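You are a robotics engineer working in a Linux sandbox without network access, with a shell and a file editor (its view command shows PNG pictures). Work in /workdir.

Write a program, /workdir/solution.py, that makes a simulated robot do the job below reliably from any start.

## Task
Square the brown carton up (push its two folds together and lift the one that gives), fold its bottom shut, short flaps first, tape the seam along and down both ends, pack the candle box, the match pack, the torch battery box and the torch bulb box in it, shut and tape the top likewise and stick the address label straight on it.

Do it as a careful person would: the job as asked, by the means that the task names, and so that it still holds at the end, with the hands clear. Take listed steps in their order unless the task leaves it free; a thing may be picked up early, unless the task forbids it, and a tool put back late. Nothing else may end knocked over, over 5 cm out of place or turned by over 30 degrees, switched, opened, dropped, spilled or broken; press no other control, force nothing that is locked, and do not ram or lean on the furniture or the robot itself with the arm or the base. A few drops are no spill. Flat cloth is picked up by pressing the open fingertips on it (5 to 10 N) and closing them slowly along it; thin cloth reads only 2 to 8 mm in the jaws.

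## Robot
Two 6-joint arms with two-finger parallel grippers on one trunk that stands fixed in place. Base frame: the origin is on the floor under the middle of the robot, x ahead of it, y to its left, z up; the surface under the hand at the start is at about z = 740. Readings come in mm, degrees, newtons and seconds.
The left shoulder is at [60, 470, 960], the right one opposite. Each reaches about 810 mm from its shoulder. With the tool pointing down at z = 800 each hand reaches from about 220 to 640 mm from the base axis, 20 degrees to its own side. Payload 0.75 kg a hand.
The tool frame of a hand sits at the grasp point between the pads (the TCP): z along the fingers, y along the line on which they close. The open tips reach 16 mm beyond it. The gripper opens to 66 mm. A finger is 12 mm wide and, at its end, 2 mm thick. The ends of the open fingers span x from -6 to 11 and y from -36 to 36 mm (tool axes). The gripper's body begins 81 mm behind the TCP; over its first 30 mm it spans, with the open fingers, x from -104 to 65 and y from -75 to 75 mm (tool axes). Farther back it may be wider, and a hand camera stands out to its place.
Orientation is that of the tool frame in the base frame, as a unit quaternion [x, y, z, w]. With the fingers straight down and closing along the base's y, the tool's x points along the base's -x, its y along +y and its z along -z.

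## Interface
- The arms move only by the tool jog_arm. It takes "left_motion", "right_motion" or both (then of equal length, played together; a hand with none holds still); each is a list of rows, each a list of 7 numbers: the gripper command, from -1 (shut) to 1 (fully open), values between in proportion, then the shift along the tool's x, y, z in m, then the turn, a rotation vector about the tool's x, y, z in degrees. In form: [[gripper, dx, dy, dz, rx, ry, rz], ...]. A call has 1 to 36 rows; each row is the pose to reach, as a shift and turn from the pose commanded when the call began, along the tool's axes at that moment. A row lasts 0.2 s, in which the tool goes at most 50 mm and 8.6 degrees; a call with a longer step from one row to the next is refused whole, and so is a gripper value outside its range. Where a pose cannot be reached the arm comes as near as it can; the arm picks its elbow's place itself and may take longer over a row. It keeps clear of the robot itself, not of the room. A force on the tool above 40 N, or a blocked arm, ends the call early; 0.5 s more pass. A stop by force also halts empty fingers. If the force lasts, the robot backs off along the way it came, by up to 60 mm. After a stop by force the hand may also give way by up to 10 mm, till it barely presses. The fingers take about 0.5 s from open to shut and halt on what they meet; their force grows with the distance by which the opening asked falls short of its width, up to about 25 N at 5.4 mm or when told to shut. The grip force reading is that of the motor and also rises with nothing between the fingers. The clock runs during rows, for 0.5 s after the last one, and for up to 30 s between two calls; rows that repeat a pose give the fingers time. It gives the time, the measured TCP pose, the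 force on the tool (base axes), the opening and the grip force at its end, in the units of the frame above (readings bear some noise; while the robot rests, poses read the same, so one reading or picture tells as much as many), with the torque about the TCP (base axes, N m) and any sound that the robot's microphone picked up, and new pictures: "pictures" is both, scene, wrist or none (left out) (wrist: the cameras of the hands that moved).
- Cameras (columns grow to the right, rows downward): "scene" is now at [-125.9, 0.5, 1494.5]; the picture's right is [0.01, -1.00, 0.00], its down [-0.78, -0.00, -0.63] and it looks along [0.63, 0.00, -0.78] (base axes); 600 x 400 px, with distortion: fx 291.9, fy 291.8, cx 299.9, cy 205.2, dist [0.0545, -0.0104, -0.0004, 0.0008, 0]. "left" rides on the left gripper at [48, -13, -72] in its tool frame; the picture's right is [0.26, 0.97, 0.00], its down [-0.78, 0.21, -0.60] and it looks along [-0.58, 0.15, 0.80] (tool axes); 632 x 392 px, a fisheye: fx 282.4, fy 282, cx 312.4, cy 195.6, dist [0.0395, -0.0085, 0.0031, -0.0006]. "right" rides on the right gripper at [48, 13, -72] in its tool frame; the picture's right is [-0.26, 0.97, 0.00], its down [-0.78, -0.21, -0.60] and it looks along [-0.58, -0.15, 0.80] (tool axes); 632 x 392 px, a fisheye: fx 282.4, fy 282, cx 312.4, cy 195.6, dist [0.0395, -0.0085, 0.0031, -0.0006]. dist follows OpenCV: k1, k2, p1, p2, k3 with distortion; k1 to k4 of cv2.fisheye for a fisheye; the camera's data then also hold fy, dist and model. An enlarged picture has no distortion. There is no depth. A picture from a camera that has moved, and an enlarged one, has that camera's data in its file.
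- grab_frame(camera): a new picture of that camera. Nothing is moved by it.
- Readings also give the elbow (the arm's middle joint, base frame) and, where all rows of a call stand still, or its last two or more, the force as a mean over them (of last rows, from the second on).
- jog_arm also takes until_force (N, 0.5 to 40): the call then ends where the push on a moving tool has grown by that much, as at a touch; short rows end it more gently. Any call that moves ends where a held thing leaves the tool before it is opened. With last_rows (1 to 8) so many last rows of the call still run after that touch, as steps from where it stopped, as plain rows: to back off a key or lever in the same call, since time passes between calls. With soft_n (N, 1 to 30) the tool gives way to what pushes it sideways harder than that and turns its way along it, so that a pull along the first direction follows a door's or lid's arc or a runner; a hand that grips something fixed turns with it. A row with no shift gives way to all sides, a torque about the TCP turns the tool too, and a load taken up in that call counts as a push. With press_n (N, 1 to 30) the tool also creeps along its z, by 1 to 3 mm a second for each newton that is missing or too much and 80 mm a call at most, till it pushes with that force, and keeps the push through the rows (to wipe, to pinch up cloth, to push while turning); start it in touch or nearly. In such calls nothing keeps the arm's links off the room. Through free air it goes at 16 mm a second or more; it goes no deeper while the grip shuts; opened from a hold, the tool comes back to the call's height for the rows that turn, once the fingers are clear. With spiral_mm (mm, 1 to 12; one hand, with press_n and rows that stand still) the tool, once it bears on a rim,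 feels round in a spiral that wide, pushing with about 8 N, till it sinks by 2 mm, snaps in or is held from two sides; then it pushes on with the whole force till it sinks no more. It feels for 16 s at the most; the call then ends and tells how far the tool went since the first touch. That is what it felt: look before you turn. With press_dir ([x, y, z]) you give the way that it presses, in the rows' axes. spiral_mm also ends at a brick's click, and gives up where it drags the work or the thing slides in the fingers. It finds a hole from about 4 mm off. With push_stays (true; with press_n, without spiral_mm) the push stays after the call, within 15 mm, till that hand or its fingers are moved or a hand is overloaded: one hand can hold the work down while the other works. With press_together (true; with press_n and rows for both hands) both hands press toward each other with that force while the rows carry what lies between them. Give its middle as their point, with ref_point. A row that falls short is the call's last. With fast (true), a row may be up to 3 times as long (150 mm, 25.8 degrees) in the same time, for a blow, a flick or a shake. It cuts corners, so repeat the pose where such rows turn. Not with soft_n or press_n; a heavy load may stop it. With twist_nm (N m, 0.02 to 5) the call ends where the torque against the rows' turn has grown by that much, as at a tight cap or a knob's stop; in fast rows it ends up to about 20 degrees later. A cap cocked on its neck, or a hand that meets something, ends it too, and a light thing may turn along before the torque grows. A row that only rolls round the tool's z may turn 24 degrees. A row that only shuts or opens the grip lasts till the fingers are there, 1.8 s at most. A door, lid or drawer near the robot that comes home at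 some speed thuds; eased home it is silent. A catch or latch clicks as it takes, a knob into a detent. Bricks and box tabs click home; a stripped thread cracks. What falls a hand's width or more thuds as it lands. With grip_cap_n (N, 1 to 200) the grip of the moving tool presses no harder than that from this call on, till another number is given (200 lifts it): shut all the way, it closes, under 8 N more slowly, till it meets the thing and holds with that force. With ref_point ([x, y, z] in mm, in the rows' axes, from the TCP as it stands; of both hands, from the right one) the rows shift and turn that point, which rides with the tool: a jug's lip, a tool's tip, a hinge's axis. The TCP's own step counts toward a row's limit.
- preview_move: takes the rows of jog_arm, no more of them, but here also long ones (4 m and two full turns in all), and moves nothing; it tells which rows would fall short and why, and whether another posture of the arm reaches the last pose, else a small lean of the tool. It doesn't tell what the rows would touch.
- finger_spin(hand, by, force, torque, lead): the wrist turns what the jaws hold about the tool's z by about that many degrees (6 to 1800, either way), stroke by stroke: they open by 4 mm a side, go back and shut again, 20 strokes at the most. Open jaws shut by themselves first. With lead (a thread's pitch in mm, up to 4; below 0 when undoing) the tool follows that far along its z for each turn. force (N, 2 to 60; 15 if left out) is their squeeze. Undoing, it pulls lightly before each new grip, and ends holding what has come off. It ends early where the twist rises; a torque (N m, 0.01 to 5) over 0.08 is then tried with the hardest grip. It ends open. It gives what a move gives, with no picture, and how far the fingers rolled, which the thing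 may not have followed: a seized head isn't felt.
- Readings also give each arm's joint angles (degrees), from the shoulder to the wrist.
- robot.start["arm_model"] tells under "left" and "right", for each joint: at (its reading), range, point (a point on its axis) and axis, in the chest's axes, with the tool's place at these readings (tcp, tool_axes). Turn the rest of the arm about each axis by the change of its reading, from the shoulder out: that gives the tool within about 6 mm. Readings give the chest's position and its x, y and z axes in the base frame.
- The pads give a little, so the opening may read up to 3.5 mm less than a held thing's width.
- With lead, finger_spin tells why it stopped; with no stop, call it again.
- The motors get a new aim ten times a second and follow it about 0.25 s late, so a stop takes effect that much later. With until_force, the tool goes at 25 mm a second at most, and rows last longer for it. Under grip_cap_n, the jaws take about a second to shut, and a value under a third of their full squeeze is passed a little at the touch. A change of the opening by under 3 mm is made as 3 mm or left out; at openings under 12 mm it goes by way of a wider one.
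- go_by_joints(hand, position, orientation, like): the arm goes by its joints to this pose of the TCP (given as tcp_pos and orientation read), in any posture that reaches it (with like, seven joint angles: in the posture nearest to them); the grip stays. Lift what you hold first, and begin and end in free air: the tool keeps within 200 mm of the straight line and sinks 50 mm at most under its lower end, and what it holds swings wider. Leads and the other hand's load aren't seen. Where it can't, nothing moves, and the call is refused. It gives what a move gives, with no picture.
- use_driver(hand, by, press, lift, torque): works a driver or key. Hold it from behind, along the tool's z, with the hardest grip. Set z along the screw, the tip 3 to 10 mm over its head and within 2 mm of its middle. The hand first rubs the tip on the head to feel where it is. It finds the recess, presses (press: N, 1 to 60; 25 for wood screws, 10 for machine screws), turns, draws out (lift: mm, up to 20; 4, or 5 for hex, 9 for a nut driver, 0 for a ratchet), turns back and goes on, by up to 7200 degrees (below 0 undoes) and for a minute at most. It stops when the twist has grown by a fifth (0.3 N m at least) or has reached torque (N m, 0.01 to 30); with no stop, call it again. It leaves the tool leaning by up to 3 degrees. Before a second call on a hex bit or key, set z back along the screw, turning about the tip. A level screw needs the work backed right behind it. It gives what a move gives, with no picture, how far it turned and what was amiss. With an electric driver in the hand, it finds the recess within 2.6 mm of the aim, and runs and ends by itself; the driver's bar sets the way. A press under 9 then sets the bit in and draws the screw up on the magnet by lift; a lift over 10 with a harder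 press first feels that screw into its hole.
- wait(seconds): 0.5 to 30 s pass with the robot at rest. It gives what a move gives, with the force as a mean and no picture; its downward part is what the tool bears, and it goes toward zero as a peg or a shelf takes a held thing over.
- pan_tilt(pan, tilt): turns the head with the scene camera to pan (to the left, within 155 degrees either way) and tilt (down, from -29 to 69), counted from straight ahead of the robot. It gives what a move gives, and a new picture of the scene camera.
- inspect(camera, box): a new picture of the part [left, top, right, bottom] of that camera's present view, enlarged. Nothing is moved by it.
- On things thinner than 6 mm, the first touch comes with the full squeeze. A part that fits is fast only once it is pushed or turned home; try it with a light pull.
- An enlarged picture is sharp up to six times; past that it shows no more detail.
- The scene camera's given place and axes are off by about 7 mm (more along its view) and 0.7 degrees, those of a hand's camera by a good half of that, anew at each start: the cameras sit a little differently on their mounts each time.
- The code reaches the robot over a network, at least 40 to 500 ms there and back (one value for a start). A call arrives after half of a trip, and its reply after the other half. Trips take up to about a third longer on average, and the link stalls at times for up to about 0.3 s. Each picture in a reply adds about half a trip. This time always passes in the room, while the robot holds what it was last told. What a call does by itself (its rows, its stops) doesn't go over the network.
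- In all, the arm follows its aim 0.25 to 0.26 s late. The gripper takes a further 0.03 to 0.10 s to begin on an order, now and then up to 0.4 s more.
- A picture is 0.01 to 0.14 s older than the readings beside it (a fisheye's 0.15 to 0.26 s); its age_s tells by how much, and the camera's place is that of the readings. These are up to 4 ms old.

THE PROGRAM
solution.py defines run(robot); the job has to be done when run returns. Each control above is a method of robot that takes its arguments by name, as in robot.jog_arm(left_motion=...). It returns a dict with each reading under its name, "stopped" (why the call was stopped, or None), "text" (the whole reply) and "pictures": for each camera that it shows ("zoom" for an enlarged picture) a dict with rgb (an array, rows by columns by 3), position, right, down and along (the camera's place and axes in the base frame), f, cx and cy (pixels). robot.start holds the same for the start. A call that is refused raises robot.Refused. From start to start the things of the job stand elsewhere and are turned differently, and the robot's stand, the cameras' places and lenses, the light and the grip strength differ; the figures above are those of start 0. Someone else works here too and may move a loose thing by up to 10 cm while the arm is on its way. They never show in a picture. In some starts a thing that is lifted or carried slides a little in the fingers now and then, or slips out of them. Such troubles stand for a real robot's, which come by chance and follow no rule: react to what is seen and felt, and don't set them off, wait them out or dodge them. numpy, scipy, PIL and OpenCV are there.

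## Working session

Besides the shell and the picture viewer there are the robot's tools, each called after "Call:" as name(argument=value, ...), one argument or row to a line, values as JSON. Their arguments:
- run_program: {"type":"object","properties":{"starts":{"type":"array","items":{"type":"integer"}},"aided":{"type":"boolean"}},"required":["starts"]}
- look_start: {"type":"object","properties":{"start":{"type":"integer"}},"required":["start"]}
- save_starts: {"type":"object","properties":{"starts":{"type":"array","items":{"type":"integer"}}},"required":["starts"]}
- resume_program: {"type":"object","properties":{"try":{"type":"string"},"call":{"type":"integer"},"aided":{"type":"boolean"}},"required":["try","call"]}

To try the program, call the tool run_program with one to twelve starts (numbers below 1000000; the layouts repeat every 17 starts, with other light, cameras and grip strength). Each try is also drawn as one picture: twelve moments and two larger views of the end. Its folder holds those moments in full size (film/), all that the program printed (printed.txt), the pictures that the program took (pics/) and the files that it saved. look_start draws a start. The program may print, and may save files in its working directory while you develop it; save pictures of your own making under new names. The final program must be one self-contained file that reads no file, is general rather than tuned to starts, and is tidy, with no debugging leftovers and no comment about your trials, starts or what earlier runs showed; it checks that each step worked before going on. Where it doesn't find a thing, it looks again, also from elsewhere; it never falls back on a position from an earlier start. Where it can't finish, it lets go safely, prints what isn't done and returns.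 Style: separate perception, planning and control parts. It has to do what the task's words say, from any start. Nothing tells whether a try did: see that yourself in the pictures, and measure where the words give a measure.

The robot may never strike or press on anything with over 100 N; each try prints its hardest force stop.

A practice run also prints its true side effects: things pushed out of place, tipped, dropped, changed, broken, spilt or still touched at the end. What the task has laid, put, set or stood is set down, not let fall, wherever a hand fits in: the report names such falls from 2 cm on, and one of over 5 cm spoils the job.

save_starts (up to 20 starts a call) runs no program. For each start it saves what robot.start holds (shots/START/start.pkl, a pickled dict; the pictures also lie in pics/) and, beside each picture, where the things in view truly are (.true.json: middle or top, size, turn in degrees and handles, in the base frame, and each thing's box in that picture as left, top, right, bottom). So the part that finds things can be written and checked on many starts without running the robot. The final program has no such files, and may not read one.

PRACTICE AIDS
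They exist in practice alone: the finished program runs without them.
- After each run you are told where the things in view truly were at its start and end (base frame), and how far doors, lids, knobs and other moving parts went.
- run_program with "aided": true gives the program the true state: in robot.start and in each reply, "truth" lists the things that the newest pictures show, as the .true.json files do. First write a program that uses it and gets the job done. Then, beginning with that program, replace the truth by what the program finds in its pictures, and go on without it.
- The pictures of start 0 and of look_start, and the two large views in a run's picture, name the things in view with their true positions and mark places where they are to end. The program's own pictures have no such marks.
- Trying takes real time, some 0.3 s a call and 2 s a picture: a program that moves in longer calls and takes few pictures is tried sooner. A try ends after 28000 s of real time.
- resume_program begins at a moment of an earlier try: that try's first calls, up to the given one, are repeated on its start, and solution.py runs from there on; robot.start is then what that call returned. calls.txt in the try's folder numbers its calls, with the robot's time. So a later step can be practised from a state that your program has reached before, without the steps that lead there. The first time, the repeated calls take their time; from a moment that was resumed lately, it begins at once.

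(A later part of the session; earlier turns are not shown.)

Call:
run_program(
  starts=[44,45,46,47,58,50,66,64,63],
  aided=true,
)

```text
start 44: the program ran to its end; ended at 1566 s after 901 calls; force stops 0; side effects: none; picture: runs/117_start44/film.png
truly, at the start (base frame, mm): brown carton middle [394.0, -195.0, 742.0], turned -96.0 degrees; candle box middle [416.0, 52.0, 758.0], turned -49.0 degrees; brown carton inside top [349.0, -190.0, 823.0], turned -96.0 degrees; match pack middle [328.0, 184.0, 755.0], turned 82.0 degrees; torch battery box middle [498.0, 296.0, 755.0], turned -171.0 degrees; torch bulb box middle [551.0, 32.0, 757.0], turned 94.0 degrees; address label middle [558.0, 155.0, 815.0], turned -82.0 degrees; brown carton left wall middle [398.0, -160.0, 748.0], turned to 2.0 degrees (shut 90.0, open 0.0); brown carton left bottom flap middle [311.0, -151.0, 748.0], turned to 0.0 degrees (shut 90.0, open 0.0); brown carton front bottom flap middle [303.0, -185.0, 742.0], turned to 0.0 degrees (shut 90.0, open 0.0); brown carton left top flap middle [484.0, -170.0, 748.0], turned to 0.0 degrees (shut 90.0, open 0.0); brown carton front top flap middle [485.0, -205.0, 742.0], turned to 0.0 degrees (shut 90.0, open 0.0); brown carton back wall middle [376.0, -354.0, 751.0], turned to 178.0 degrees (shut 90.0, open 0.0); brown carton back bottom flap middle [285.0, -344.0, 751.0], turned to 0.0 degrees (shut 90.0, open 0.0); brown carton back top flap middle [467.0, -364.0, 751.0], turned to 0.0 degrees (shut 90.0, open 0.0); label feeder middle [584.0, 158.0, 777.0], turned -82.0 degrees
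truly, at the end (base frame, mm): brown carton middle [408.0, -138.0, 792.0], turned -42.0 degrees; candle box middle [359.0, -222.0, 764.0], turned -43.0 degrees; brown carton inside top [353.0, -198.0, 748.0], turned -42.0 degrees; match pack middle [334.0, -227.0, 795.0], turned 132.0 degrees; torch battery box middle [379.0, -167.0, 797.0], turned -43.0 degrees; torch bulb box middle [356.0, -153.0, 763.0], turned 137.0 degrees; address label middle [375.0, -166.0, 845.0], turned -132.0 degrees; red tape gun middle [450.0, -590.0, 769.0], turned -16.0 degrees; brown carton right top flap middle [408.0, -249.0, 839.0], turned to 90.2 degrees (shut 90.0, open 0.0); brown carton back top flap middle [323.0, -228.0, 843.0], turned to 90.1 degrees (shut 90.0, open 0.0); brown carton right wall middle [438.0, -277.0, 792.0], turned to 90.7 degrees (shut 90.0, open 0.0); brown carton back wall middle [296.0, -258.0, 792.0], turned to 89.3 degrees (shut 90.0, open 0.0); brown carton front top flap middle [380.0, -168.0, 843.0], turned to 90.3 degrees (shut 90.0, open 0.0); brown carton back bottom flap middle [323.0, -228.0, 742.0], turned to 90.0 degrees (shut 90.0, open 0.0); label feeder middle [584.0, 158.0, 777.0], turned -82.0 degrees; brown carton left top flap middle [295.0, -147.0, 839.0], turned to 90.0 degrees (shut 90.0, open 0.0)
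truly, parts that move: brown carton left wall turns from 90 (shut) to 0 (open) degrees: 2 at the start, 2 to 135 on the way, 90.7 at the end; brown carton left bottom flap turns from 90 (shut) to 0 (open) degrees: 0 at the start, 0 to 153.6 on the way, 89.7 at the end; brown carton front bottom flap turns from 90 (shut) to 0 (open) degrees: 0 at the start, -5.3 to 90.5 on the way, 90 at the end; brown carton left top flap turns from 90 (shut) to 0 (open) degrees: 0 at the start, 0 to 150.3 on the way, 90 at the end; brown carton front top flap turns from 90 (shut) to 0 (open) degrees: 0 at the start, -78.8 to 90.3 on the way, 90.3 at the end; brown carton back wall turns from 90 (shut) to 0 (open) degrees: 178 at the start, 45 to 178 on the way, 89.3 at the end; brown carton back bottom flap turns from 90 (shut) to 0 (open) degrees: 0 at the start, -8.2 to 90.4 on the way, 90 at the end; brown carton back top flap turns from 90 (shut) to 0 (open) degrees: 0 at the start, -77.1 to 90.3 on the way, 90.1 at the end

start 45: the program ran to its end; ended at 1633 s after 960 calls; force stops 0; side effects: none; picture: runs/117_start45/film.png
truly, at the start (base frame, mm): brown carton middle [311.0, -217.0, 742.0], turned -70.0 degrees; candle box middle [426.0, 0.0, 758.0], turned -2.0 degrees; brown carton inside top [269.0, -232.0, 823.0], turned -70.0 degrees; match pack middle [312.0, 136.0, 755.0], turned 105.0 degrees; torch battery box middle [340.0, 227.0, 755.0], turned 75.0 degrees; torch bulb box middle [577.0, -56.0, 757.0], turned 115.0 degrees; address label middle [440.0, 162.0, 815.0], turned -94.0 degrees; brown carton left wall middle [300.0, -184.0, 748.0], turned to 2.0 degrees (shut 90.0, open 0.0); brown carton left top flap middle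 [382.0, -154.0, 748.0], turned to 0.0 degrees (shut 90.0, open 0.0); brown carton left bottom flap middle [217.0, -213.0, 748.0], turned to 0.0 degrees (shut 90.0, open 0.0); brown carton front top flap middle [397.0, -186.0, 742.0], turned to 0.0 degrees (shut 90.0, open 0.0); brown carton front bottom flap middle [225.0, -247.0, 742.0], turned to 0.0 degrees (shut 90.0, open 0.0); label feeder middle [466.0, 160.0, 777.0], turned -94.0 degrees; brown carton back wall middle [365.0, -367.0, 751.0], turned to 178.0 degrees (shut 90.0, open 0.0); brown carton back top flap middle [451.0, -337.0, 751.0], turned to 0.0 degrees (shut 90.0, open 0.0); brown carton back bottom flap middle [279.0, -398.0, 751.0], turned to 0.0 degrees (shut 90.0, open 0.0)
truly, at the end (base frame, mm): brown carton middle [415.0, -136.0, 792.0], turned -44.0 degrees; candle box middle [367.0, -220.0, 764.0], turned -43.0 degrees; brown carton inside top [358.0, -194.0, 748.0], turned -44.0 degrees; match pack middle [342.0, -225.0, 795.0], turned 133.0 degrees; torch battery box middle [385.0, -164.0, 797.0], turned 137.0 degrees; torch bulb box middle [366.0, -148.0, 763.0], turned 137.0 degrees; address label middle [385.0, -168.0, 845.0], turned -134.0 degrees; red tape gun middle [459.0, -586.0, 769.0], turned 12.0 degrees; brown carton right top flap middle [413.0, -250.0, 837.0], turned to 92.4 degrees (shut 90.0, open 0.0); brown carton back top flap middle [333.0, -227.0, 843.0], turned to 90.2 degrees (shut 90.0, open 0.0); brown carton right wall middle [443.0, -278.0, 792.0], turned to 88.2 degrees (shut 90.0, open 0.0); brown carton back wall middle [304.0, -256.0, 792.0], turned to 91.8 degrees (shut 90.0, open 0.0); label feeder middle [466.0, 160.0, 777.0], turned -94.0 degrees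; brown carton front top flap middle [387.0, -165.0, 843.0], turned to 90.3 degrees (shut 90.0, open 0.0); brown carton back bottom flap middle [333.0, -227.0, 742.0], turned to 90.0 degrees (shut 90.0, open 0.0); brown carton left top flap middle [306.0, -142.0, 839.0], turned to 90.4 degrees (shut 90.0, open 0.0)
truly, parts that move: brown carton left wall turns from 90 (shut) to 0 (open) degrees: 2 at the start, 2 to 135 on the way, 88.2 at the end; brown carton left top flap turns from 90 (shut) to 0 (open) degrees: 0 at the start, 0 to 151.5 on the way, 90.4 at the end; brown carton left bottom flap turns from 90 (shut) to 0 (open) degrees: 0 at the start, 0 to 153.4 on the way, 89.7 at the end; brown carton front top flap turns from 90 (shut) to 0 (open) degrees: 0 at the start, -76.4 to 90.4 on the way, 90.3 at the end; brown carton front bottom flap turns from 90 (shut) to 0 (open) degrees: 0 at the start, -4.8 to 90.4 on the way, 90 at the end; brown carton back wall turns from 90 (shut) to 0 (open) degrees: 178 at the start, 45 to 178 on the way, 91.8 at the end; brown carton back top flap turns from 90 (shut) to 0 (open) degrees: 0 at the start, -75.4 to 90.4 on the way, 90.2 at the end; brown carton back bottom flap turns from 90 (shut) to 0 (open) degrees: 0 at the start, -10.4 to 90.4 on the way, 90 at the end

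start 46: the program ran to its end; ended at 1712 s after 986 calls; force stops 0; side effects: none; picture: runs/117_start46/film.png
truly, at the start (base frame, mm): brown carton middle [402.0, -144.0, 742.0], turned -60.0 degrees; candle box middle [418.0, 69.0, 758.0], turned 112.0 degrees; brown carton inside top [364.0, -166.0, 823.0], turned -60.0 degrees; match pack middle [393.0, 349.0, 755.0], turned 137.0 degrees; torch battery box middle [331.0, 168.0, 755.0], turned 157.0 degrees; torch bulb box middle [561.0, 84.0, 757.0], turned -10.0 degrees; address label middle [504.0, 224.0, 815.0], turned -83.0 degrees; brown carton left bottom flap middle [309.0, -157.0, 748.0], turned to 0.0 degrees (shut 90.0, open 0.0); brown carton front bottom flap middle [323.0, -189.0, 742.0], turned to 0.0 degrees (shut 90.0, open 0.0); brown carton left wall middle [385.0, -113.0, 748.0], turned to 2.0 degrees (shut 90.0, open 0.0); brown carton back bottom flap middle [402.0, -328.0, 751.0], turned to 0.0 degrees (shut 90.0, open 0.0); brown carton back wall middle [482.0, -283.0, 751.0], turned to 178.0 degrees (shut 90.0, open 0.0); brown carton left top flap middle [461.0, -70.0, 748.0], turned to 0.0 degrees (shut 90.0, open 0.0); brown carton front top flap middle [481.0, -99.0, 742.0], turned to 0.0 degrees (shut 90.0, open 0.0); brown carton back top flap middle [561.0, -237.0, 751.0], turned to 0.0 degrees (shut 90.0, open 0.0); label feeder middle [530.0, 227.0, 777.0], turned -83.0 degrees
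truly, at the end (base frame, mm): brown carton middle [408.0, -136.0, 792.0], turned -44.0 degrees; candle box middle [358.0, -221.0, 764.0], turned 136.0 degrees; brown carton inside top [351.0, -194.0, 748.0], turned -44.0 degrees; match pack middle [334.0, -223.0, 795.0], turned 133.0 degrees; torch battery box middle [378.0, -165.0, 797.0], turned 136.0 degrees; torch bulb box middle [354.0, -148.0, 763.0], turned -44.0 degrees; address label middle [372.0, -165.0, 845.0], turned -134.0 degrees; red tape gun middle [514.0, -533.0, 769.0], turned -3.0 degrees; brown carton right top flap middle [406.0, -248.0, 837.0], turned to 92.8 degrees (shut 90.0, open 0.0); brown carton back top flap middle [323.0, -224.0, 843.0], turned to 90.3 degrees (shut 90.0, open 0.0); brown carton right wall middle [435.0, -276.0, 792.0], turned to 89.6 degrees (shut 90.0, open 0.0); label feeder middle [530.0, 227.0, 777.0], turned -83.0 degrees; brown carton back wall middle [294.0, -253.0, 792.0], turned to 90.4 degrees (shut 90.0, open 0.0); brown carton front top flap middle [380.0, -165.0, 843.0], turned to 90.4 degrees (shut 90.0, open 0.0); brown carton back bottom flap middle [323.0, -224.0, 742.0], turned to 90.0 degrees (shut 90.0, open 0.0); brown carton left top flap middle [297.0, -141.0, 838.0], turned to 91.5 degrees (shut 90.0, open 0.0)
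truly, parts that move: brown carton left bottom flap turns from 90 (shut) to 0 (open) degrees: 0 at the start, 0 to 155.1 on the way, 89.7 at the end; brown carton front bottom flap turns from 90 (shut) to 0 (open) degrees: 0 at the start, -3.5 to 90.6 on the way, 90 at the end; brown carton left wall turns from 90 (shut) to 0 (open) degrees: 2 at the start, 2 to 135 on the way, 89.6 at the end; brown carton back bottom flap turns from 90 (shut) to 0 (open) degrees: 0 at the start, -7.4 to 90.6 on the way, 90 at the end; brown carton back wall turns from 90 (shut) to 0 (open) degrees: 178 at the start, 45 to 178 on the way, 90.4 at the end; brown carton left top flap turns from 90 (shut) to 0 (open) degrees: 0 at the start, 0 to 150.7 on the way, 91.5 at the end; brown carton front top flap turns from 90 (shut) to 0 (open) degrees: 0 at the start, -76.4 to 90.5 on the way, 90.4 at the end; brown carton back top flap turns from 90 (shut) to 0 (open) degrees: 0 at the start, -78.8 to 90.5 on the way, 90.3 at the end

start 47: the program ran to its end; ended at 1641 s after 967 calls; force stops 1, the hardest at 42 N; side effects: none; picture: runs/117_start47/film.png
truly, at the start (base frame, mm): brown carton middle [390.0, -270.0, 742.0], turned -90.0 degrees; candle box middle [315.0, -85.0, 758.0], turned -88.0 degrees; brown carton inside top [345.0, -270.0, 823.0], turned -90.0 degrees; match pack middle [348.0, 0.0, 755.0], turned 2.0 degrees; torch battery box middle [366.0, 112.0, 755.0], turned -55.0 degrees; torch bulb box middle [538.0, -49.0, 757.0], turned 79.0 degrees; address label middle [485.0, 50.0, 815.0], turned -90.0 degrees; brown carton back wall middle [390.0, -430.0, 751.0], turned to 178.0 degrees (shut 90.0, open 0.0); brown carton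 back bottom flap middle [299.0, -430.0, 751.0], turned to 0.0 degrees (shut 90.0, open 0.0); brown carton front bottom flap middle [299.0, -270.0, 742.0], turned to 0.0 degrees (shut 90.0, open 0.0); brown carton left bottom flap middle [303.0, -235.0, 748.0], turned to 0.0 degrees (shut 90.0, open 0.0); brown carton left wall middle [390.0, -235.0, 748.0], turned to 2.0 degrees (shut 90.0, open 0.0); brown carton back top flap middle [481.0, -430.0, 751.0], turned to 0.0 degrees (shut 90.0, open 0.0); brown carton front top flap middle [481.0, -270.0, 742.0], turned to 0.0 degrees (shut 90.0, open 0.0); brown carton left top flap middle [477.0, -235.0, 748.0], turned to 0.0 degrees (shut 90.0, open 0.0); label feeder middle [511.0, 50.0, 777.0], turned -90.0 degrees
truly, at the end (base frame, mm): brown carton middle [412.0, -131.0, 792.0], turned -42.0 degrees; candle box middle [366.0, -218.0, 764.0], turned -42.0 degrees; brown carton inside top [357.0, -192.0, 748.0], turned -42.0 degrees; match pack middle [342.0, -222.0, 796.0], turned -46.0 degrees; torch battery box middle [384.0, -163.0, 797.0], turned -42.0 degrees; torch bulb box middle [362.0, -146.0, 763.0], turned 138.0 degrees; address label middle [383.0, -168.0, 845.0], turned -131.0 degrees; red tape gun middle [409.0, -674.0, 769.0], turned 3.0 degrees; brown carton right top flap middle [413.0, -243.0, 837.0], turned to 93.5 degrees (shut 90.0, open 0.0); brown carton back top flap middle [329.0, -223.0, 843.0], turned to 90.4 degrees (shut 90.0, open 0.0); brown carton back wall middle [302.0, -253.0, 792.0], turned to 90.3 degrees (shut 90.0, open 0.0); brown carton right wall middle [443.0, -271.0, 792.0], turned to 89.7 degrees (shut 90.0, open 0.0); brown carton front top flap middle [384.0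, -161.0, 843.0], turned to 90.5 degrees (shut 90.0, open 0.0); brown carton back bottom flap middle [329.0, -223.0, 742.0], turned to 90.0 degrees (shut 90.0, open 0.0); brown carton left top flap middle [300.0, -141.0, 837.0], turned to 93.2 degrees (shut 90.0, open 0.0)
truly, parts that move: brown carton back wall turns from 90 (shut) to 0 (open) degrees: 178 at the start, 45 to 178 on the way, 90.3 at the end; brown carton back bottom flap turns from 90 (shut) to 0 (open) degrees: 0 at the start, -9.9 to 90.6 on the way, 90 at the end; brown carton front bottom flap turns from 90 (shut) to 0 (open) degrees: 0 at the start, -4.1 to 90.6 on the way, 90 at the end; brown carton left bottom flap turns from 90 (shut) to 0 (open) degrees: 0 at the start, 0 to 155.2 on the way, 89.7 at the end; brown carton left wall turns from 90 (shut) to 0 (open) degrees: 2 at the start, 2 to 135 on the way, 89.7 at the end; brown carton back top flap turns from 90 (shut) to 0 (open) degrees: 0 at the start, -79.8 to 90.6 on the way, 90.4 at the end; brown carton front top flap turns from 90 (shut) to 0 (open) degrees: 0 at the start, -77.8 to 90.5 on the way, 90.5 at the end; brown carton left top flap turns from 90 (shut) to 0 (open) degrees: 0 at the start, 0 to 153.7 on the way, 93.2 at the end

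start 58: the program ran to its end; ended at 1603 s after 954 calls; force stops 0; side effects: none; picture: runs/117_start58/film.png
truly, at the start (base frame, mm): brown carton middle [330.0, -265.0, 742.0], turned -90.0 degrees; candle box middle [289.0, 45.0, 758.0], turned -2.0 degrees; brown carton inside top [285.0, -265.0, 823.0], turned -90.0 degrees; match pack middle [525.0, -58.0, 755.0], turned 92.0 degrees; torch battery box middle [397.0, 58.0, 755.0], turned -83.0 degrees; torch bulb box middle [463.0, 220.0, 757.0], turned -5.0 degrees; address label middle [541.0, 89.0, 815.0], turned -95.0 degrees; brown carton back top flap middle [420.0, -426.0, 751.0], turned to 0.0 degrees (shut 90.0, open 0.0); brown carton back wall middle [328.0, -425.0, 751.0], turned to 178.0 degrees (shut 90.0, open 0.0); brown carton front top flap middle [421.0, -266.0, 742.0], turned to 0.0 degrees (shut 90.0, open 0.0); brown carton left top flap middle [417.0, -231.0, 748.0], turned to 0.0 degrees (shut 90.0, open 0.0); brown carton back bottom flap middle [237.0, -425.0, 751.0], turned to 0.0 degrees (shut 90.0, open 0.0); brown carton left wall middle [330.0, -230.0, 748.0], turned to 2.0 degrees (shut 90.0, open 0.0); red tape gun middle [442.0, -627.0, 769.0], turned -6.0 degrees; brown carton front bottom flap middle [238.0, -265.0, 742.0], turned to 0.0 degrees (shut 90.0, open 0.0); brown carton left bottom flap middle [243.0, -230.0, 748.0], turned to 0.0 degrees (shut 90.0, open 0.0)
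truly, at the end (base frame, mm): brown carton middle [409.0, -130.0, 792.0], turned -44.0 degrees; candle box middle [360.0, -215.0, 764.0], turned -44.0 degrees; brown carton inside top [352.0, -189.0, 748.0], turned -44.0 degrees; match pack middle [335.0, -219.0, 796.0], turned 132.0 degrees; torch battery box middle [381.0, -161.0, 797.0], turned -44.0 degrees; torch bulb box middle [359.0, -145.0, 763.0], turned -44.0 degrees; address label middle [377.0, -159.0, 845.0], turned -134.0 degrees; red tape gun middle [448.0, -631.0, 769.0], turned -8.0 degrees; brown carton right top flap middle [407.0, -243.0, 836.0], turned to 94.5 degrees (shut 90.0, open 0.0); brown carton back top flap middle [325.0, -220.0, 843.0], turned to 90.4 degrees (shut 90.0, open 0.0); brown carton right wall middle [437.0, -271.0, 792.0], turned to 89.4 degrees (shut 90.0, open 0.0); brown carton back wall middle [296.0, -249.0, 792.0], turned to 90.6 degrees (shut 90.0, open 0.0); brown carton front top flap middle [381.0, -160.0, 843.0], turned to 90.5 degrees (shut 90.0, open 0.0); brown carton back bottom flap middle [325.0, -220.0, 742.0], turned to 90.0 degrees (shut 90.0, open 0.0); brown carton left top flap middle [298.0, -136.0, 836.0], turned to 93.8 degrees (shut 90.0, open 0.0)
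truly, parts that move: brown carton back top flap turns from 90 (shut) to 0 (open) degrees: 0 at the start, -79 to 90.6 on the way, 90.4 at the end; brown carton back wall turns from 90 (shut) to 0 (open) degrees: 178 at the start, 45 to 178 on the way, 90.6 at the end; brown carton front top flap turns from 90 (shut) to 0 (open) degrees: 0 at the start, -77.1 to 90.5 on the way, 90.5 at the end; brown carton left top flap turns from 90 (shut) to 0 (open) degrees: 0 at the start, 0 to 153.2 on the way, 93.8 at the end; brown carton back bottom flap turns from 90 (shut) to 0 (open) degrees: 0 at the start, -8.4 to 90.5 on the way, 90 at the end; brown carton left wall turns from 90 (shut) to 0 (open) degrees: 2 at the start, 2 to 135 on the way, 89.4 at the end; brown carton front bottom flap turns from 90 (shut) to 0 (open) degrees: 0 at the start, -3.3 to 90.6 on the way, 90 at the end; brown carton left bottom flap turns from 90 (shut) to 0 (open) degrees: 0 at the start, 0 to 155.4 on the way, 89.7 at the end

start 50: the program ran to its end; ended at 1648 s after 950 calls; force stops 0; side effects: none; picture: runs/117_start50/film.png
truly, at the start (base frame, mm): candle box middle [490.0, 55.0, 758.0], turned -141.0 degrees; brown carton inside top [348.0, -214.0, 823.0], turned -81.0 degrees; match pack middle [305.0, 10.0, 755.0], turned -9.0 degrees; torch battery box middle [511.0, 178.0, 755.0], turned -110.0 degrees; torch bulb box middle [353.0, 296.0, 757.0], turned 84.0 degrees; address label middle [622.0, 75.0, 815.0], turned -72.0 degrees; brown carton back top flap middle [508.0, -349.0, 751.0], turned to 0.0 degrees (shut 90.0, open 0.0); brown carton back wall middle [418.0, -364.0, 751.0], turned to 178.0 degrees (shut 90.0, open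 0.0); brown carton back bottom flap middle [328.0, -379.0, 751.0], turned to 0.0 degrees (shut 90.0, open 0.0); brown carton front top flap middle [483.0, -192.0, 742.0], turned to 0.0 degrees (shut 90.0, open 0.0); brown carton left top flap middle [473.0, -158.0, 748.0], turned to 0.0 degrees (shut 90.0, open 0.0); brown carton left wall middle [387.0, -172.0, 748.0], turned to 2.0 degrees (shut 90.0, open 0.0); red tape gun middle [494.0, -574.0, 769.0], turned -19.0 degrees; brown carton front bottom flap middle [302.0, -221.0, 742.0], turned to 0.0 degrees (shut 90.0, open 0.0); brown carton left bottom flap middle [300.0, -186.0, 748.0], turned to 0.0 degrees (shut 90.0, open 0.0); carton leaflet middle [833.0, -337.0, 873.0], turned -80.0 degrees
truly, at the end (base frame, mm): brown carton middle [404.0, -130.0, 792.0], turned -43.0 degrees; candle box middle [358.0, -213.0, 764.0], turned -43.0 degrees; torch battery box middle [374.0, -159.0, 797.0], turned -44.0 degrees; torch bulb box middle [355.0, -141.0, 763.0], turned 137.0 degrees; address label middle [372.0, -161.0, 845.0], turned -130.0 degrees; red tape gun middle [499.0, -573.0, 769.0], turned -20.0 degrees; brown carton right top flap middle [404.0, -241.0, 837.0], turned to 93.6 degrees (shut 90.0, open 0.0); brown carton back top flap middle [319.0, -219.0, 843.0], turned to 90.4 degrees (shut 90.0, open 0.0); brown carton right wall middle [434.0, -269.0, 792.0], turned to 90.7 degrees (shut 90.0, open 0.0); brown carton back wall middle [292.0, -249.0, 792.0], turned to 89.3 degrees (shut 90.0, open 0.0); brown carton front top flap middle [377.0, -160.0, 843.0], turned to 90.5 degrees (shut 90.0, open 0.0); brown carton back bottom flap middle [319.0, -219.0, 742.0], turned to 90.0 degrees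 (shut 90.0, open 0.0); brown carton left top flap middle [292.0, -138.0, 837.0], turned to 92.3 degrees (shut 90.0, open 0.0)
truly, parts that move: brown carton back top flap turns from 90 (shut) to 0 (open) degrees: 0 at the start, -77.8 to 90.6 on the way, 90.4 at the end; brown carton back wall turns from 90 (shut) to 0 (open) degrees: 178 at the start, 45 to 178 on the way, 89.3 at the end; brown carton back bottom flap turns from 90 (shut) to 0 (open) degrees: 0 at the start, -8.2 to 90.4 on the way, 90 at the end; brown carton front top flap turns from 90 (shut) to 0 (open) degrees: 0 at the start, -77.8 to 90.5 on the way, 90.5 at the end; brown carton left top flap turns from 90 (shut) to 0 (open) degrees: 0 at the start, 0 to 153.7 on the way, 92.3 at the end; brown carton left wall turns from 90 (shut) to 0 (open) degrees: 2 at the start, 2 to 135 on the way, 90.7 at the end; brown carton front bottom flap turns from 90 (shut) to 0 (open) degrees: 0 at the start, -2 to 90.4 on the way, 90 at the end; brown carton left bottom flap turns from 90 (shut) to 0 (open) degrees: 0 at the start, 0 to 154.8 on the way, 89.7 at the end

start 66: the program ran to its end; ended at 981 s after 600 calls; force stops 0; side effects: none; picture: runs/117_start66/film.png
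truly, at the start (base frame, mm): brown carton middle [333.0, -149.0, 742.0], turned -56.0 degrees; candle box middle [396.0, 187.0, 758.0], turned 156.0 degrees; brown carton inside top [296.0, -174.0, 823.0], turned -56.0 degrees; match pack middle [491.0, 72.0, 755.0], turned 0.0 degrees; torch battery box middle [335.0, 352.0, 755.0], turned -5.0 degrees; torch bulb box middle [324.0, 43.0, 757.0], turned 48.0 degrees; address label middle [516.0, 227.0, 815.0], turned -83.0 degrees; brown carton left wall middle [313.0, -120.0, 748.0], turned to 2.0 degrees (shut 90.0, open 0.0); brown carton back wall middle [423.0, -281.0, 751.0], turned to 178.0 degrees (shut 90.0, open 0.0); brown carton front top flap middle [409.0, -97.0, 742.0], turned to 0.0 degrees (shut 90.0, open 0.0); brown carton left top flap middle [386.0, -71.0, 748.0], turned to 0.0 degrees (shut 90.0, open 0.0); brown carton back top flap middle [498.0, -230.0, 751.0], turned to 0.0 degrees (shut 90.0, open 0.0); brown carton front bottom flap middle [257.0, -200.0, 742.0], turned to 0.0 degrees (shut 90.0, open 0.0); brown carton left bottom flap middle [241.0, -169.0, 748.0], turned to 0.0 degrees (shut 90.0, open 0.0); brown carton back bottom flap middle [347.0, -332.0, 751.0], turned to 0.0 degrees (shut 90.0, open 0.0); label feeder middle [542.0, 230.0, 777.0], turned -83.0 degrees
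truly, at the end (base frame, mm): brown carton middle [305.0, -247.0, 871.0], turned -42.0 degrees; candle box middle [396.0, 187.0, 758.0], turned 156.0 degrees; brown carton inside top [359.0, -186.0, 916.0], turned -42.0 degrees; match pack middle [491.0, 72.0, 755.0], turned 0.0 degrees; torch battery box middle [335.0, 352.0, 755.0], turned -5.0 degrees; torch bulb box middle [435.0, 382.0, 757.0], turned 78.0 degrees; address label middle [516.0, 227.0, 815.0], turned -83.0 degrees; brown carton right bottom flap middle [419.0, -238.0, 916.0], turned to 93.2 degrees (shut 90.0, open 0.0); brown carton right wall middle [449.0, -265.0, 871.0], turned to 88.3 degrees (shut 90.0, open 0.0); brown carton front bottom flap middle [332.0, -217.0, 922.0], turned to 90.3 degrees (shut 90.0, open 0.0); brown carton right top flap middle [448.0, -266.0, 784.0], turned to 0.0 degrees (shut 90.0, open 0.0); label feeder middle [542.0, 230.0, 777.0], turned -83.0 degrees; brown carton front top flap middle [306.0, -246.0, 780.0], turned to 1.9 degrees (shut 90.0, open 0.0); brown carton back bottom flap middle [390.0, -159.0, 922.0], turned to 90.4 degrees (shut 90.0, open 0.0); brown carton left bottom flap middle [304.0, -138.0, 917.0], turned to 91.4 degrees (shut 90.0, open 0.0); brown carton back wall middle [417.0, -128.0, 871.0], turned to 91.7 degrees (shut 90.0, open 0.0)
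truly, parts that move: brown carton left wall turns from 90 (shut) to 0 (open) degrees: 2 at the start, 2 to 135 on the way, 88.3 at the end; brown carton back wall turns from 90 (shut) to 0 (open) degrees: 178 at the start, 45 to 178 on the way, 91.7 at the end; brown carton front top flap turns from 90 (shut) to 0 (open) degrees: 0 at the start, 0 to 6.7 on the way, 1.9 at the end; brown carton left top flap turns from 90 (shut) to 0 (open) degrees: 0 at the start, 0 to 0 on the way, -0 at the end; brown carton back top flap turns from 90 (shut) to 0 (open) degrees: 0 at the start, -0.7 to 3 on the way, 1.7 at the end; brown carton front bottom flap turns from 90 (shut) to 0 (open) degrees: 0 at the start, -3.3 to 90.5 on the way, 90.3 at the end; brown carton left bottom flap turns from 90 (shut) to 0 (open) degrees: 0 at the start, 0 to 153.2 on the way, 91.4 at the end; brown carton back bottom flap turns from 90 (shut) to 0 (open) degrees: 0 at the start, -9.8 to 90.4 on the way, 90.4 at the end
Trying the step shut_and_tape again because the tape gun was not found.
Trying the step lay_strip again because the tape gun was not found.
Trying the step lay_strip again because the tape gun was not found.
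Trying the step shut_and_tape again because the tape gun was not found.
Trying the step lay_strip again because the tape gun was not found.
Trying the step lay_strip again because the tape gun was not found.

start 64: the program ran to its end; ended at 1951 s after 1002 calls; force stops 0; side effects: none; picture: runs/117_start64/film.png
truly, at the start (base frame, mm): candle box middle [315.0, -85.0, 758.0], turned -88.0 degrees; brown carton inside top [345.0, -270.0, 823.0], turned -90.0 degrees; match pack middle [348.0, 0.0, 755.0], turned 2.0 degrees; torch battery box middle [366.0, 112.0, 755.0], turned -55.0 degrees; torch bulb box middle [538.0, -49.0, 757.0], turned 79.0 degrees; address label middle [485.0, 50.0, 815.0], turned -90.0 degrees; brown carton back wall middle [390.0, -430.0, 751.0], turned to 178.0 degrees (shut 90.0, open 0.0); brown carton back top flap middle [481.0, -430.0, 751.0], turned to 0.0 degrees (shut 90.0, open 0.0); brown carton back bottom flap middle [299.0, -430.0, 751.0], turned to 0.0 degrees (shut 90.0, open 0.0); brown carton left wall middle [390.0, -235.0, 748.0], turned to 2.0 degrees (shut 90.0, open 0.0); brown carton front top flap middle [481.0, -270.0, 742.0], turned to 0.0 degrees (shut 90.0, open 0.0); brown carton front bottom flap middle [299.0, -270.0, 742.0], turned to 0.0 degrees (shut 90.0, open 0.0); brown carton left top flap middle [477.0, -235.0, 748.0], turned to 0.0 degrees (shut 90.0, open 0.0); brown carton left bottom flap middle [303.0, -235.0, 748.0], turned to 0.0 degrees (shut 90.0, open 0.0); red tape gun middle [404.0, -663.0, 769.0], turned 5.0 degrees
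truly, at the end (base frame, mm): brown carton middle [410.0, -133.0, 792.0], turned -41.0 degrees; torch battery box middle [381.0, -166.0, 797.0], turned -41.0 degrees; address label middle [377.0, -168.0, 845.0], turned -130.0 degrees; red tape gun middle [411.0, -666.0, 769.0], turned 4.0 degrees; brown carton right top flap middle [414.0, -245.0, 838.0], turned to 91.7 degrees (shut 90.0, open 0.0); brown carton back top flap middle [329.0, -226.0, 843.0], turned to 90.3 degrees (shut 90.0, open 0.0); brown carton back wall middle [303.0, -256.0, 792.0], turned to 90.3 degrees (shut 90.0, open 0.0); brown carton right wall middle [444.0, -271.0, 792.0], turned to 89.7 degrees (shut 90.0, open 0.0); brown carton front top flap middle [383.0, -163.0, 843.0], turned to 90.4 degrees (shut 90.0, open 0.0); brown carton back bottom flap middle [329.0, -226.0, 742.0], turned to 90.0 degrees (shut 90.0, open 0.0); brown carton left top flap middle [299.0, -144.0, 837.0], turned to 92.8 degrees (shut 90.0, open 0.0)
truly, parts that move: brown carton back wall turns from 90 (shut) to 0 (open) degrees: 178 at the start, 45 to 178 on the way, 90.3 at the end; brown carton back top flap turns from 90 (shut) to 0 (open) degrees: 0 at the start, -79 to 90.5 on the way, 90.3 at the end; brown carton back bottom flap turns from 90 (shut) to 0 (open) degrees: 0 at the start, -9.5 to 90.5 on the way, 90 at the end; brown carton left wall turns from 90 (shut) to 0 (open) degrees: 2 at the start, 2 to 135 on the way, 89.7 at the end; brown carton front top flap turns from 90 (shut) to 0 (open) degrees: 0 at the start, -75 to 90.5 on the way, 90.4 at the end; brown carton front bottom flap turns from 90 (shut) to 0 (open) degrees: 0 at the start, -3.5 to 90.5 on the way, 90 at the end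; brown carton left top flap turns from 90 (shut) to 0 (open) degrees: 0 at the start, 0 to 153.8 on the way, 92.8 at the end; brown carton left bottom flap turns from 90 (shut) to 0 (open) degrees: 0 at the start, 0 to 164.6 on the way, 89.7 at the end

start 63: the program ran to its end; ended at 1782 s after 937 calls; force stops 0; side effects: none; picture: runs/117_start63/film.png
truly, at the start (base frame, mm): brown carton middle [402.0, -144.0, 742.0], turned -60.0 degrees; candle box middle [418.0, 69.0, 758.0], turned 112.0 degrees; brown carton inside top [363.0, -166.0, 823.0], turned -60.0 degrees; match pack middle [393.0, 349.0, 755.0], turned 137.0 degrees; torch battery box middle [331.0, 168.0, 755.0], turned 157.0 degrees; torch bulb box middle [561.0, 84.0, 757.0], turned -10.0 degrees; address label middle [504.0, 223.0, 815.0], turned -83.0 degrees; brown carton left bottom flap middle [309.0, -157.0, 748.0], turned to 0.0 degrees (shut 90.0, open 0.0); brown carton left wall middle [385.0, -114.0, 748.0], turned to 2.0 degrees (shut 90.0, open 0.0); brown carton front bottom flap middle [323.0, -189.0, 742.0], turned to 0.0 degrees (shut 90.0, open 0.0); brown carton left top flap middle [461.0, -70.0, 748.0], turned to 0.0 degrees (shut 90.0, open 0.0); label feeder middle [530.0, 226.0, 777.0], turned -83.0 degrees; brown carton front top flap middle [481.0, -99.0, 742.0], turned to 0.0 degrees (shut 90.0, open 0.0); brown carton back wall middle [482.0, -283.0, 751.0], turned to 178.0 degrees (shut 90.0, open 0.0); brown carton back bottom flap middle [402.0, -328.0, 751.0], turned to 0.0 degrees (shut 90.0, open 0.0); brown carton back top flap middle [561.0, -237.0, 751.0], turned to 0.0 degrees (shut 90.0, open 0.0)
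truly, at the end (base frame, mm): brown carton middle [407.0, -137.0, 792.0], turned -42.0 degrees; candle box middle [359.0, -223.0, 764.0], turned 138.0 degrees; brown carton inside top [352.0, -197.0, 748.0], turned -42.0 degrees; match pack middle [334.0, -227.0, 795.0], turned 134.0 degrees; torch battery box middle [379.0, -168.0, 797.0], turned 138.0 degrees; torch bulb box middle [355.0, -149.0, 763.0], turned -42.0 degrees; address label middle [373.0, -166.0, 845.0], turned -133.0 degrees; red tape gun middle [514.0, -538.0, 769.0], turned -3.0 degrees; brown carton right top flap middle [409.0, -248.0, 837.0], turned to 93.1 degrees (shut 90.0, open 0.0); brown carton back top flap middle [325.0, -228.0, 843.0], turned to 90.3 degrees (shut 90.0, open 0.0); brown carton back wall middle [297.0, -258.0, 792.0], turned to 90.1 degrees (shut 90.0, open 0.0); brown carton right wall middle [439.0, -276.0, 792.0], turned to 89.9 degrees (shut 90.0, open 0.0); label feeder middle [530.0, 226.0, 777.0], turned -83.0 degrees; brown carton front top flap middle [380.0, -167.0, 843.0], turned to 90.4 degrees (shut 90.0, open 0.0); brown carton back bottom flap middle [325.0, -228.0, 742.0], turned to 90.0 degrees (shut 90.0, open 0.0); brown carton left top flap middle [296.0, -146.0, 838.0], turned to 92.2 degrees (shut 90.0, open 0.0)
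truly, parts that move: brown carton left bottom flap turns from 90 (shut) to 0 (open) degrees: 0 at the start, 0 to 156.2 on the way, 89.7 at the end; brown carton left wall turns from 90 (shut) to 0 (open) degrees: 2 at the start, 2 to 135 on the way, 89.9 at the end; brown carton front bottom flap turns from 90 (shut) to 0 (open) degrees: 0 at the start, -2.8 to 90.6 on the way, 90 at the end; brown carton left top flap turns from 90 (shut) to 0 (open) degrees: 0 at the start, 0 to 151.1 on the way, 92.2 at the end; brown carton front top flap turns from 90 (shut) to 0 (open) degrees: 0 at the start, -75.1 to 90.5 on the way, 90.4 at the end; brown carton back wall turns from 90 (shut) to 0 (open) degrees: 178 at the start, 45 to 178 on the way, 90.1 at the end; brown carton back bottom flap turns from 90 (shut) to 0 (open) degrees: 0 at the start, -8.2 to 90.6 on the way, 90 at the end; brown carton back top flap turns from 90 (shut) to 0 (open) degrees: 0 at the start, -77.7 to 90.5 on the way, 90.3 at the end
```

```bash
cd /workdir; for s in 44 45 46 47 58 50 66 64 63; do echo "-- $s: $(grep -v '^$' runs/117_start$s/printed.txt | sort | uniq -c | head -5 | tr '\n' '|' | cut -c1-250)"; grep -E "OOPS|FAIL|!#|ALL DONE|SOUND" runs/117_start$s/log.txt | cut -c1-200 | head -8; done; grep -n "tape gun" runs/117_start66/log.txt | cut -c1-120 | head -24
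```

```text
-- 44: 
  !#170 stopped in row 2 (right hand): the held thing left the tool; the commanded pose is now the measured one []
  !#172 stopped in row 2 (right hand): the held thing left the tool; the commanded pose is now the measured one []
  !#208 stopped in row 2 (right hand): the held thing left the tool; the commanded pose is now the measured one []
  !#210 stopped in row 2 (right hand): the held thing left the tool; the commanded pose is now the measured one []
  !#598 stopped in row 2 (right hand): the held thing left the tool; the commanded pose is now the measured one []
  !#632 stopped in row 2 (right hand): the held thing left the tool; the commanded pose is now the measured one []
ALL DONE
-- 45: 
  !#230 stopped in row 2 (right hand): the held thing left the tool; the commanded pose is now the measured one []
  !#232 stopped in row 2 (right hand): the held thing left the tool; the commanded pose is now the measured one []
  !#271 stopped in row 2 (right hand): the held thing left the tool; the commanded pose is now the measured one []
  !#273 stopped in row 2 (right hand): the held thing left the tool; the commanded pose is now the measured one []
ALL DONE
-- 46: 
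  !#229 stopped in row 2 (right hand): the held thing left the tool; the commanded pose is now the measured one []
  !#263 stopped in row 2 (right hand): the held thing left the tool; the commanded pose is now the measured one []
  !#265 stopped in row 2 (right hand): the held thing left the tool; the commanded pose is now the measured one []
  !#473 None ["left hand out of reach, approached as far as the arm can: row 5 (row 5: the arm can't take that pose from this posture; short by 17.0 mm and"]
  !#556 stopped in row 5 (left hand): the held thing left the tool; the commanded pose is now the measured one []
  !#704 stopped in row 2 (right hand): the held thing left the tool; the commanded pose is now the measured one []
  !#707 stopped in row 1 (right hand): the held thing left the tool; the commanded pose is now the measured one []
ALL DONE
-- 47: 
  !#245 stopped in row 2 (right hand): the held thing left the tool; the commanded pose is now the measured one []
  !#282 stopped in row 2 (right hand): the held thing left the tool; the commanded pose is now the measured one []
  !#670 stopped in row 1 (right hand): the held thing left the tool; the commanded pose is now the measured one []
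  !#704 stopped in row 2 (right hand): the held thing left the tool; the commanded pose is now the measured one []
  !#705 stopped in row 1 (right hand): the held thing left the tool; the commanded pose is now the measured one []
  !#706 stopped in row 2 (right hand): the held thing left the tool; the commanded pose is now the measured one []
  !#892 stopped in row 7 (left hand): the force on the tool passed its limit at 42 N (the readings are from after the  []
ALL DONE
-- 58: 
  !#215 stopped in row 2 (right hand): the held thing left the tool; the commanded pose is now the measured one []
  !#252 stopped in row 2 (right hand): the held thing left the tool; the commanded pose is now the measured one []
  !#646 stopped in row 2 (right hand): the held thing left the tool; the commanded pose is now the measured one []
  !#680 stopped in row 3 (right hand): the held thing left the tool; the commanded pose is now the measured one []
  !#682 stopped in row 3 (right hand): the held thing left the tool; the commanded pose is now the measured one []
  !#684 stopped in row 2 (right hand): the held thing left the tool; the commanded pose is now the measured one []
  !#901 None ["left hand out of reach, approached as far as the arm can: row 8 (row 8: the arm can't take that pose from this posture; short by 9.0 mm and "]
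ALL DONE
-- 50: 
  !#208 stopped in row 3 (right hand): the held thing left the tool; the commanded pose is now the measured one []
  !#210 stopped in row 3 (right hand): the held thing left the tool; the commanded pose is now the measured one []
  !#212 stopped in row 2 (right hand): the held thing left the tool; the commanded pose is now the measured one []
  !#650 stopped in row 2 (right hand): the held thing left the tool; the commanded pose is now the measured one []
  !#685 stopped in row 2 (right hand): the held thing left the tool; the commanded pose is now the measured one []
  !#687 stopped in row 2 (right hand): the held thing left the tool; the commanded pose is now the measured one []
  !#765 None ["right hand out of reach, approached as far as the arm can: row 5 (row 5: the arm can't take that pose from this posture; short by 10.0 mm an"]
ALL DONE
-- 66:       4 Trying the step lay_strip again because the tape gun was not found.|      2 Trying the step shut_and_tape again because the tape gun was not found.|
  !#197 stopped in row 2 (right hand): the held thing left the tool; the commanded pose is now the measured one []
  !#232 stopped in row 3 (right hand): the held thing left the tool; the commanded pose is now the measured one []
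  !#234 stopped in row 3 (right hand): the held thing left the tool; the commanded pose is now the measured one []
  !#236 stopped in row 2 (right hand): the held thing left the tool; the commanded pose is now the measured one []
  !#407 stopped in row 35 (right hand): the held thing left the tool; the commanded pose is now the measured one []
OOPS #429 the tape gun was not found < find:1112 < see:1342 < lay_gun:2302 < shut_and_tape:2358
OOPS #449 the tape gun was not found < find:1112 < see:1342 < grip_gun:2233 < take_gun:2256
OOPS #468 the tape gun was not found < find:1112 < see:1342 < grip_gun:2233 < take_gun:2256
-- 64: 
  !#266 stopped in row 2 (right hand): the held thing left the tool; the commanded pose is now the measured one []
  !#268 stopped in row 2 (right hand): the held thing left the tool; the commanded pose is now the measured one []
  !#277 stopped in row 4 (right hand): the held thing left the tool; the commanded pose is now the measured one []
  !#285 stopped in row 1 (right hand): the held thing left the tool; the commanded pose is now the measured one []
  !#306 stopped in row 2 (right hand): the held thing left the tool; the commanded pose is now the measured one []
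  !#308 stopped in row 2 (right hand): the held thing left the tool; the commanded pose is now the measured one []
  !#695 stopped in row 3 (right hand): the held thing left the tool; the commanded pose is now the measured one []
  !#696 stopped in row 1 (right hand): the held thing left the tool; the commanded pose is now the measured one []
-- 63: 
  !#245 stopped in row 2 (right hand): the held thing left the tool; the commanded pose is now the measured one []
  !#666 stopped in row 2 (right hand): the held thing left the tool; the commanded pose is now the measured one []
  !#668 stopped in row 2 (right hand): the held thing left the tool; the commanded pose is now the measured one []
  !#749 None ["right hand out of reach, approached as far as the arm can: row 5 (row 5: the arm can't take that pose from this posture; short by 10.0 mm an"]
ALL DONE
2:   #41 see tape gun (407,-489,12) q0.80 0.03 | (406,-489,769) 13.0 t0
16:   #75 see tape gun (407,-491,14) q0.78 0.03 | (406,-489,769) 13.0 t0
19:   #84 see tape gun (404,-631,12) q0.73 0.03 | (404,-630,769) 13.0 t0
132:   #318 see tape gun (403,-630,12) q0.74 0.03 | (404,-630,769) 13.0 t0
139:   #330 see tape gun (-180,-2,42) q0.90 0.08 | (579,-386,1009) 137.0 t90
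180:   #413 see tape gun (498,-813,12) q0.00 0.09 | (527,-880,769) 98.0 t0
181:   #415 see tape gun (526,-885,95) q0.08 0.00 | (527,-880,769) 98.0 t0
182:   #419 see tape gun (531,-884,102) q0.31 0.00 | None
183:   #423 see tape gun (513,-270,-58) q0.16 0.00 | None
184:   #428 see tape gun (479,-214,122) q0.10 0.00 | None
185:OOPS #429 the tape gun was not found < find:1112 < see:1342 < lay_gun:2302 < shut_and_tape:2358
188:   #433 see tape gun (480,-855,2) q0.23 0.00 | (527,-880,769) 98.0 t0
189:   #435 see tape gun (526,-886,93) q0.11 0.00 | (527,-880,769) 98.0 t0
190:   #439 see tape gun (531,-884,102) q0.28 0.00 | None
191:   #443 see tape gun (477,-230,122) q0.10 0.00 | None
192:   #448 see tape gun (479,-213,122) q0.09 0.00 | None
193:OOPS #449 the tape gun was not found < find:1112 < see:1342 < grip_gun:2233 < take_gun:2256
195:   #452 see tape gun (481,-854,1) q0.17 0.00 | (527,-880,769) 98.0 t0
196:   #454 see tape gun (525,-886,92) q0.18 0.00 | (527,-880,769) 98.0 t0
197:   #458 see tape gun (531,-884,102) q0.29 0.00 | None
198:   #462 see tape gun (513,-270,-58) q0.16 0.00 | None
199:   #467 see tape gun (479,-212,123) q0.09 0.00 | None
200:OOPS #468 the tape gun was not found < find:1112 < see:1342 < grip_gun:2233 < take_gun:2256
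202:   #471 see tape gun (483,-851,3) q0.16 0.00 | (527,-880,769) 98.0 t0
```

```bash
cd /workdir && cat src/35_eyes.py; sed -n '/^class GunModel/,/^class HeldGun/p' src/34_models.py; sed -n '/^def measure/,/^def [a-z]/p' src/32_fit.py
```

```text
# -------------------------------------------------------- perception: looking

HEAD_TURNS = (-12, 52), (12, 46), (-36, 46)     # pan and tilt: the usual one, and others to look again from
TABLE_TOP = np.array(list(product((215, 680), (-860, 400), (TABLE,))))

# x, y, z and tilt of poses in which the head camera sees the fingertips and every joint turns a good deal.
SHOWN = {'left': ((420, 260, 885, -130, 20, 0), (330, 240, 935, -113, 75, -45), (265, 150, 1050, -150, 55, 0),
                  (250, 170, 1060, -95, 70, 0), (390, -60, 900, -115, 30, 0), (250, -103, 916, -141, 40, 0),
                  (250, -200, 915, -107, 55, 0), (258, -190, 1050, -110, 75, 0)),
         'right': ((420, -480, 896, 140, 30, 0), (390, -500, 912, 75, 40, 0), (240, -430, 1040, 85, 60, 0),
                   (266, -245, 1047, 150, 40, 0), (420, -250, 900, 120, 25, 0), (280, -142, 925, 90, 40, -45),
                   (259, 59, 902, 127, 40, 0), (250, -20, 1060, 120, 75, -45))}


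class Eyes:
    """Finds things with the head camera."""

    def __init__(self, control):
        self.control, self.mount, self.white, self.table = control, np.zeros(6), np.ones(3), None
        self.sightings = []
        self.turn(*HEAD_TURNS[0])
        self.white = self.look([TABLE_TOP], 0).colour_of_light()

    def turn(self, pan, tilt):
        self.wide = Camera(self.control.call('pan_tilt', pan=pan, tilt=tilt)['pictures']['scene'], self.mount)

    def look(self, bodies, margin):
        """An enlarged picture of these bodies with so many millimetres round them."""
        points = np.vstack(bodies)
        pixels, size = self.wide.project(points), vec(600, 400)
        extent = np.ptp(pixels, axis=0) + 2 * margin * self.wide.pixels_per_mm(points.mean(axis=0))
        half = size / 2 * np.clip((extent / size).max(), 1 / 6, 1)
        middle = np.clip((pixels.min(axis=0) + pixels.max(axis=0)) / 2, half, size - half)
        box = [int(round(x)) for x in (*(middle - half), *(middle + half))]
        return View(self.control.robot.inspect(camera='scene', box=box)['pictures']['zoom'], self.mount, self.white, self.table)

    def look_by_hand(self, arm):
        """The middle of a hand camera's view, placed by where the hand truly is."""
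        picture = dict(self.control.robot.inspect(camera=arm.side, box=[121, 50, 511, 310])['pictures']['zoom'])
        R = arm.pose[1] @ arm.reading[1].T
        picture['position'] = arm.pose[0] + R @ (picture['position'] - arm.reading[0])
        picture.update({axis: R @ picture[axis] for axis in ('right', 'down', 'along')})
        return View(picture, np.zeros(6), View(picture, np.zeros(6), np.ones(3)).colour_of_light())

    def calibrate(self):
        """Shows the camera each hand in a number of poses, so that arms and camera come to agree."""
        for arm in self.control.left, self.control.right:
            for shown in SHOWN[arm.side]:
                path = [(*pose, 1) for pose in arm.swing((vec(*shown[:3]), tilt(*shown[3:])))]
                self.control.go({arm: path}, speed=45, turn=8, pause=1)
                view = self.look(finger_ends(arm.pose), 50)
                self.sightings += [(view, arm.side, arm.q, *tip) for tip in find_fingertips(view, arm.pose).items()]
            self.control.park(arm)
        self.adjust({})

    def adjust(self, on_table):
        """Corrects camera and arms. The camera tells heights poorly; {arm: point of its tool} that touch the table help."""
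        touches = [(arm.side, arm.q - arm.offsets, point) for arm, point in on_table.items()
                   if abs(arm.point(point)[2] - TABLE) < 12]
        self.mount, offsets, misses = solve_calibration(self.sightings, touches)
        self.wide.place(self.mount)
        log('calibration', len(misses), np.median(misses).round(2), misses.max().round(1), self.mount, offsets['left'], offsets['right'])
        for arm in self.control.left, self.control.right:
            if sum(miss < 2.5 for miss, sighting in zip(misses, self.sightings) if sighting[1] == arm.side) < 7:
                raise Failed(f'the {arm.side} fingertips were not seen well enough')
            arm.correct(offsets[arm.side])

    def table_top(self):
        """The outline of the table, as far as it is seen."""
        view = self.look([TABLE_TOP], 0)
        top = cv2.morphologyEx(np.uint8(view.table() & (view.light > .6)), cv2.MORPH_OPEN, np.ones((5, 5)))
        _, parts, sizes, _ = cv2.connectedComponentsWithStats(top)
        large = (sizes[parts, cv2.CC_STAT_AREA] > top.sum() / 10) & (top > 0)
        self.table = np.float32(view.on_level(cv2.convexHull(cv2.findNonZero(np.uint8(large)))[:, 0], 0)[:, :2])
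        return self.table

    def check(self, model, expected):
        """The numbers of a thing that should be about as expected but may have been moved; None if it is not seen."""
        view = self.look(model.shape(expected), 45)
        values = measure(view, model, [vec(*expected), *search(view, model, expected, (0, -8, 8))[:1]])
        return self.around(model, expected, 150, range(-40, 41, 10)) if values is None else values

    def around(self, model, values, margin, turns):
        values = search(self.look(model.shape(values), margin), model, values, turns)[0]
        view = self.look(model.shape(values), 45)
        return measure(view, model, search(view, model, values, turns)[:3])

    def find(self, model, expected=None, busy=()):
        """Finds a thing: where it is expected, then all over the table with the head turned and
        the hands that are not busy aside."""
        values = None if expected is None else self.check(model, expected)
        start = model.usual if expected is None else expected
        turns = range(-model.period // 2, model.period // 2, 10)
        for index, head in enumerate(HEAD_TURNS):
            if values is not None:
                break
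            self.control.park(*[arm for arm in (self.control.right, self.control.left) if arm not in busy])
            if index:
                self.turn(*head)
            values = self.around(model, search(self.look([TABLE_TOP], 0), model, start, turns)[0], 90, turns)
            if index:
                self.turn(*HEAD_TURNS[0])
        if values is None:
            raise Failed(f'the {model.name} was not found')
        values[2] = start[2] + wrap(values[2] - start[2], model.period)
        return values
class GunModel(Model):
    name, period, usual = 'tape gun', 360, (450, -600, 0)
    least_outline = .38         # the loose tape and the bracket break the outline

    def shape(self, values):
        gun = Frame(values, values[2])
        return [gun.at(*ROLLER_ON_GUN) + body @ rot(Z, gun.yaw).T for body in (TAPE_ROLL, GUN_HANDLE)]

    def inside(self, view):
        return closed(view.coloured('red', 'orange'))


class HeldGunModel(GunModel):
```

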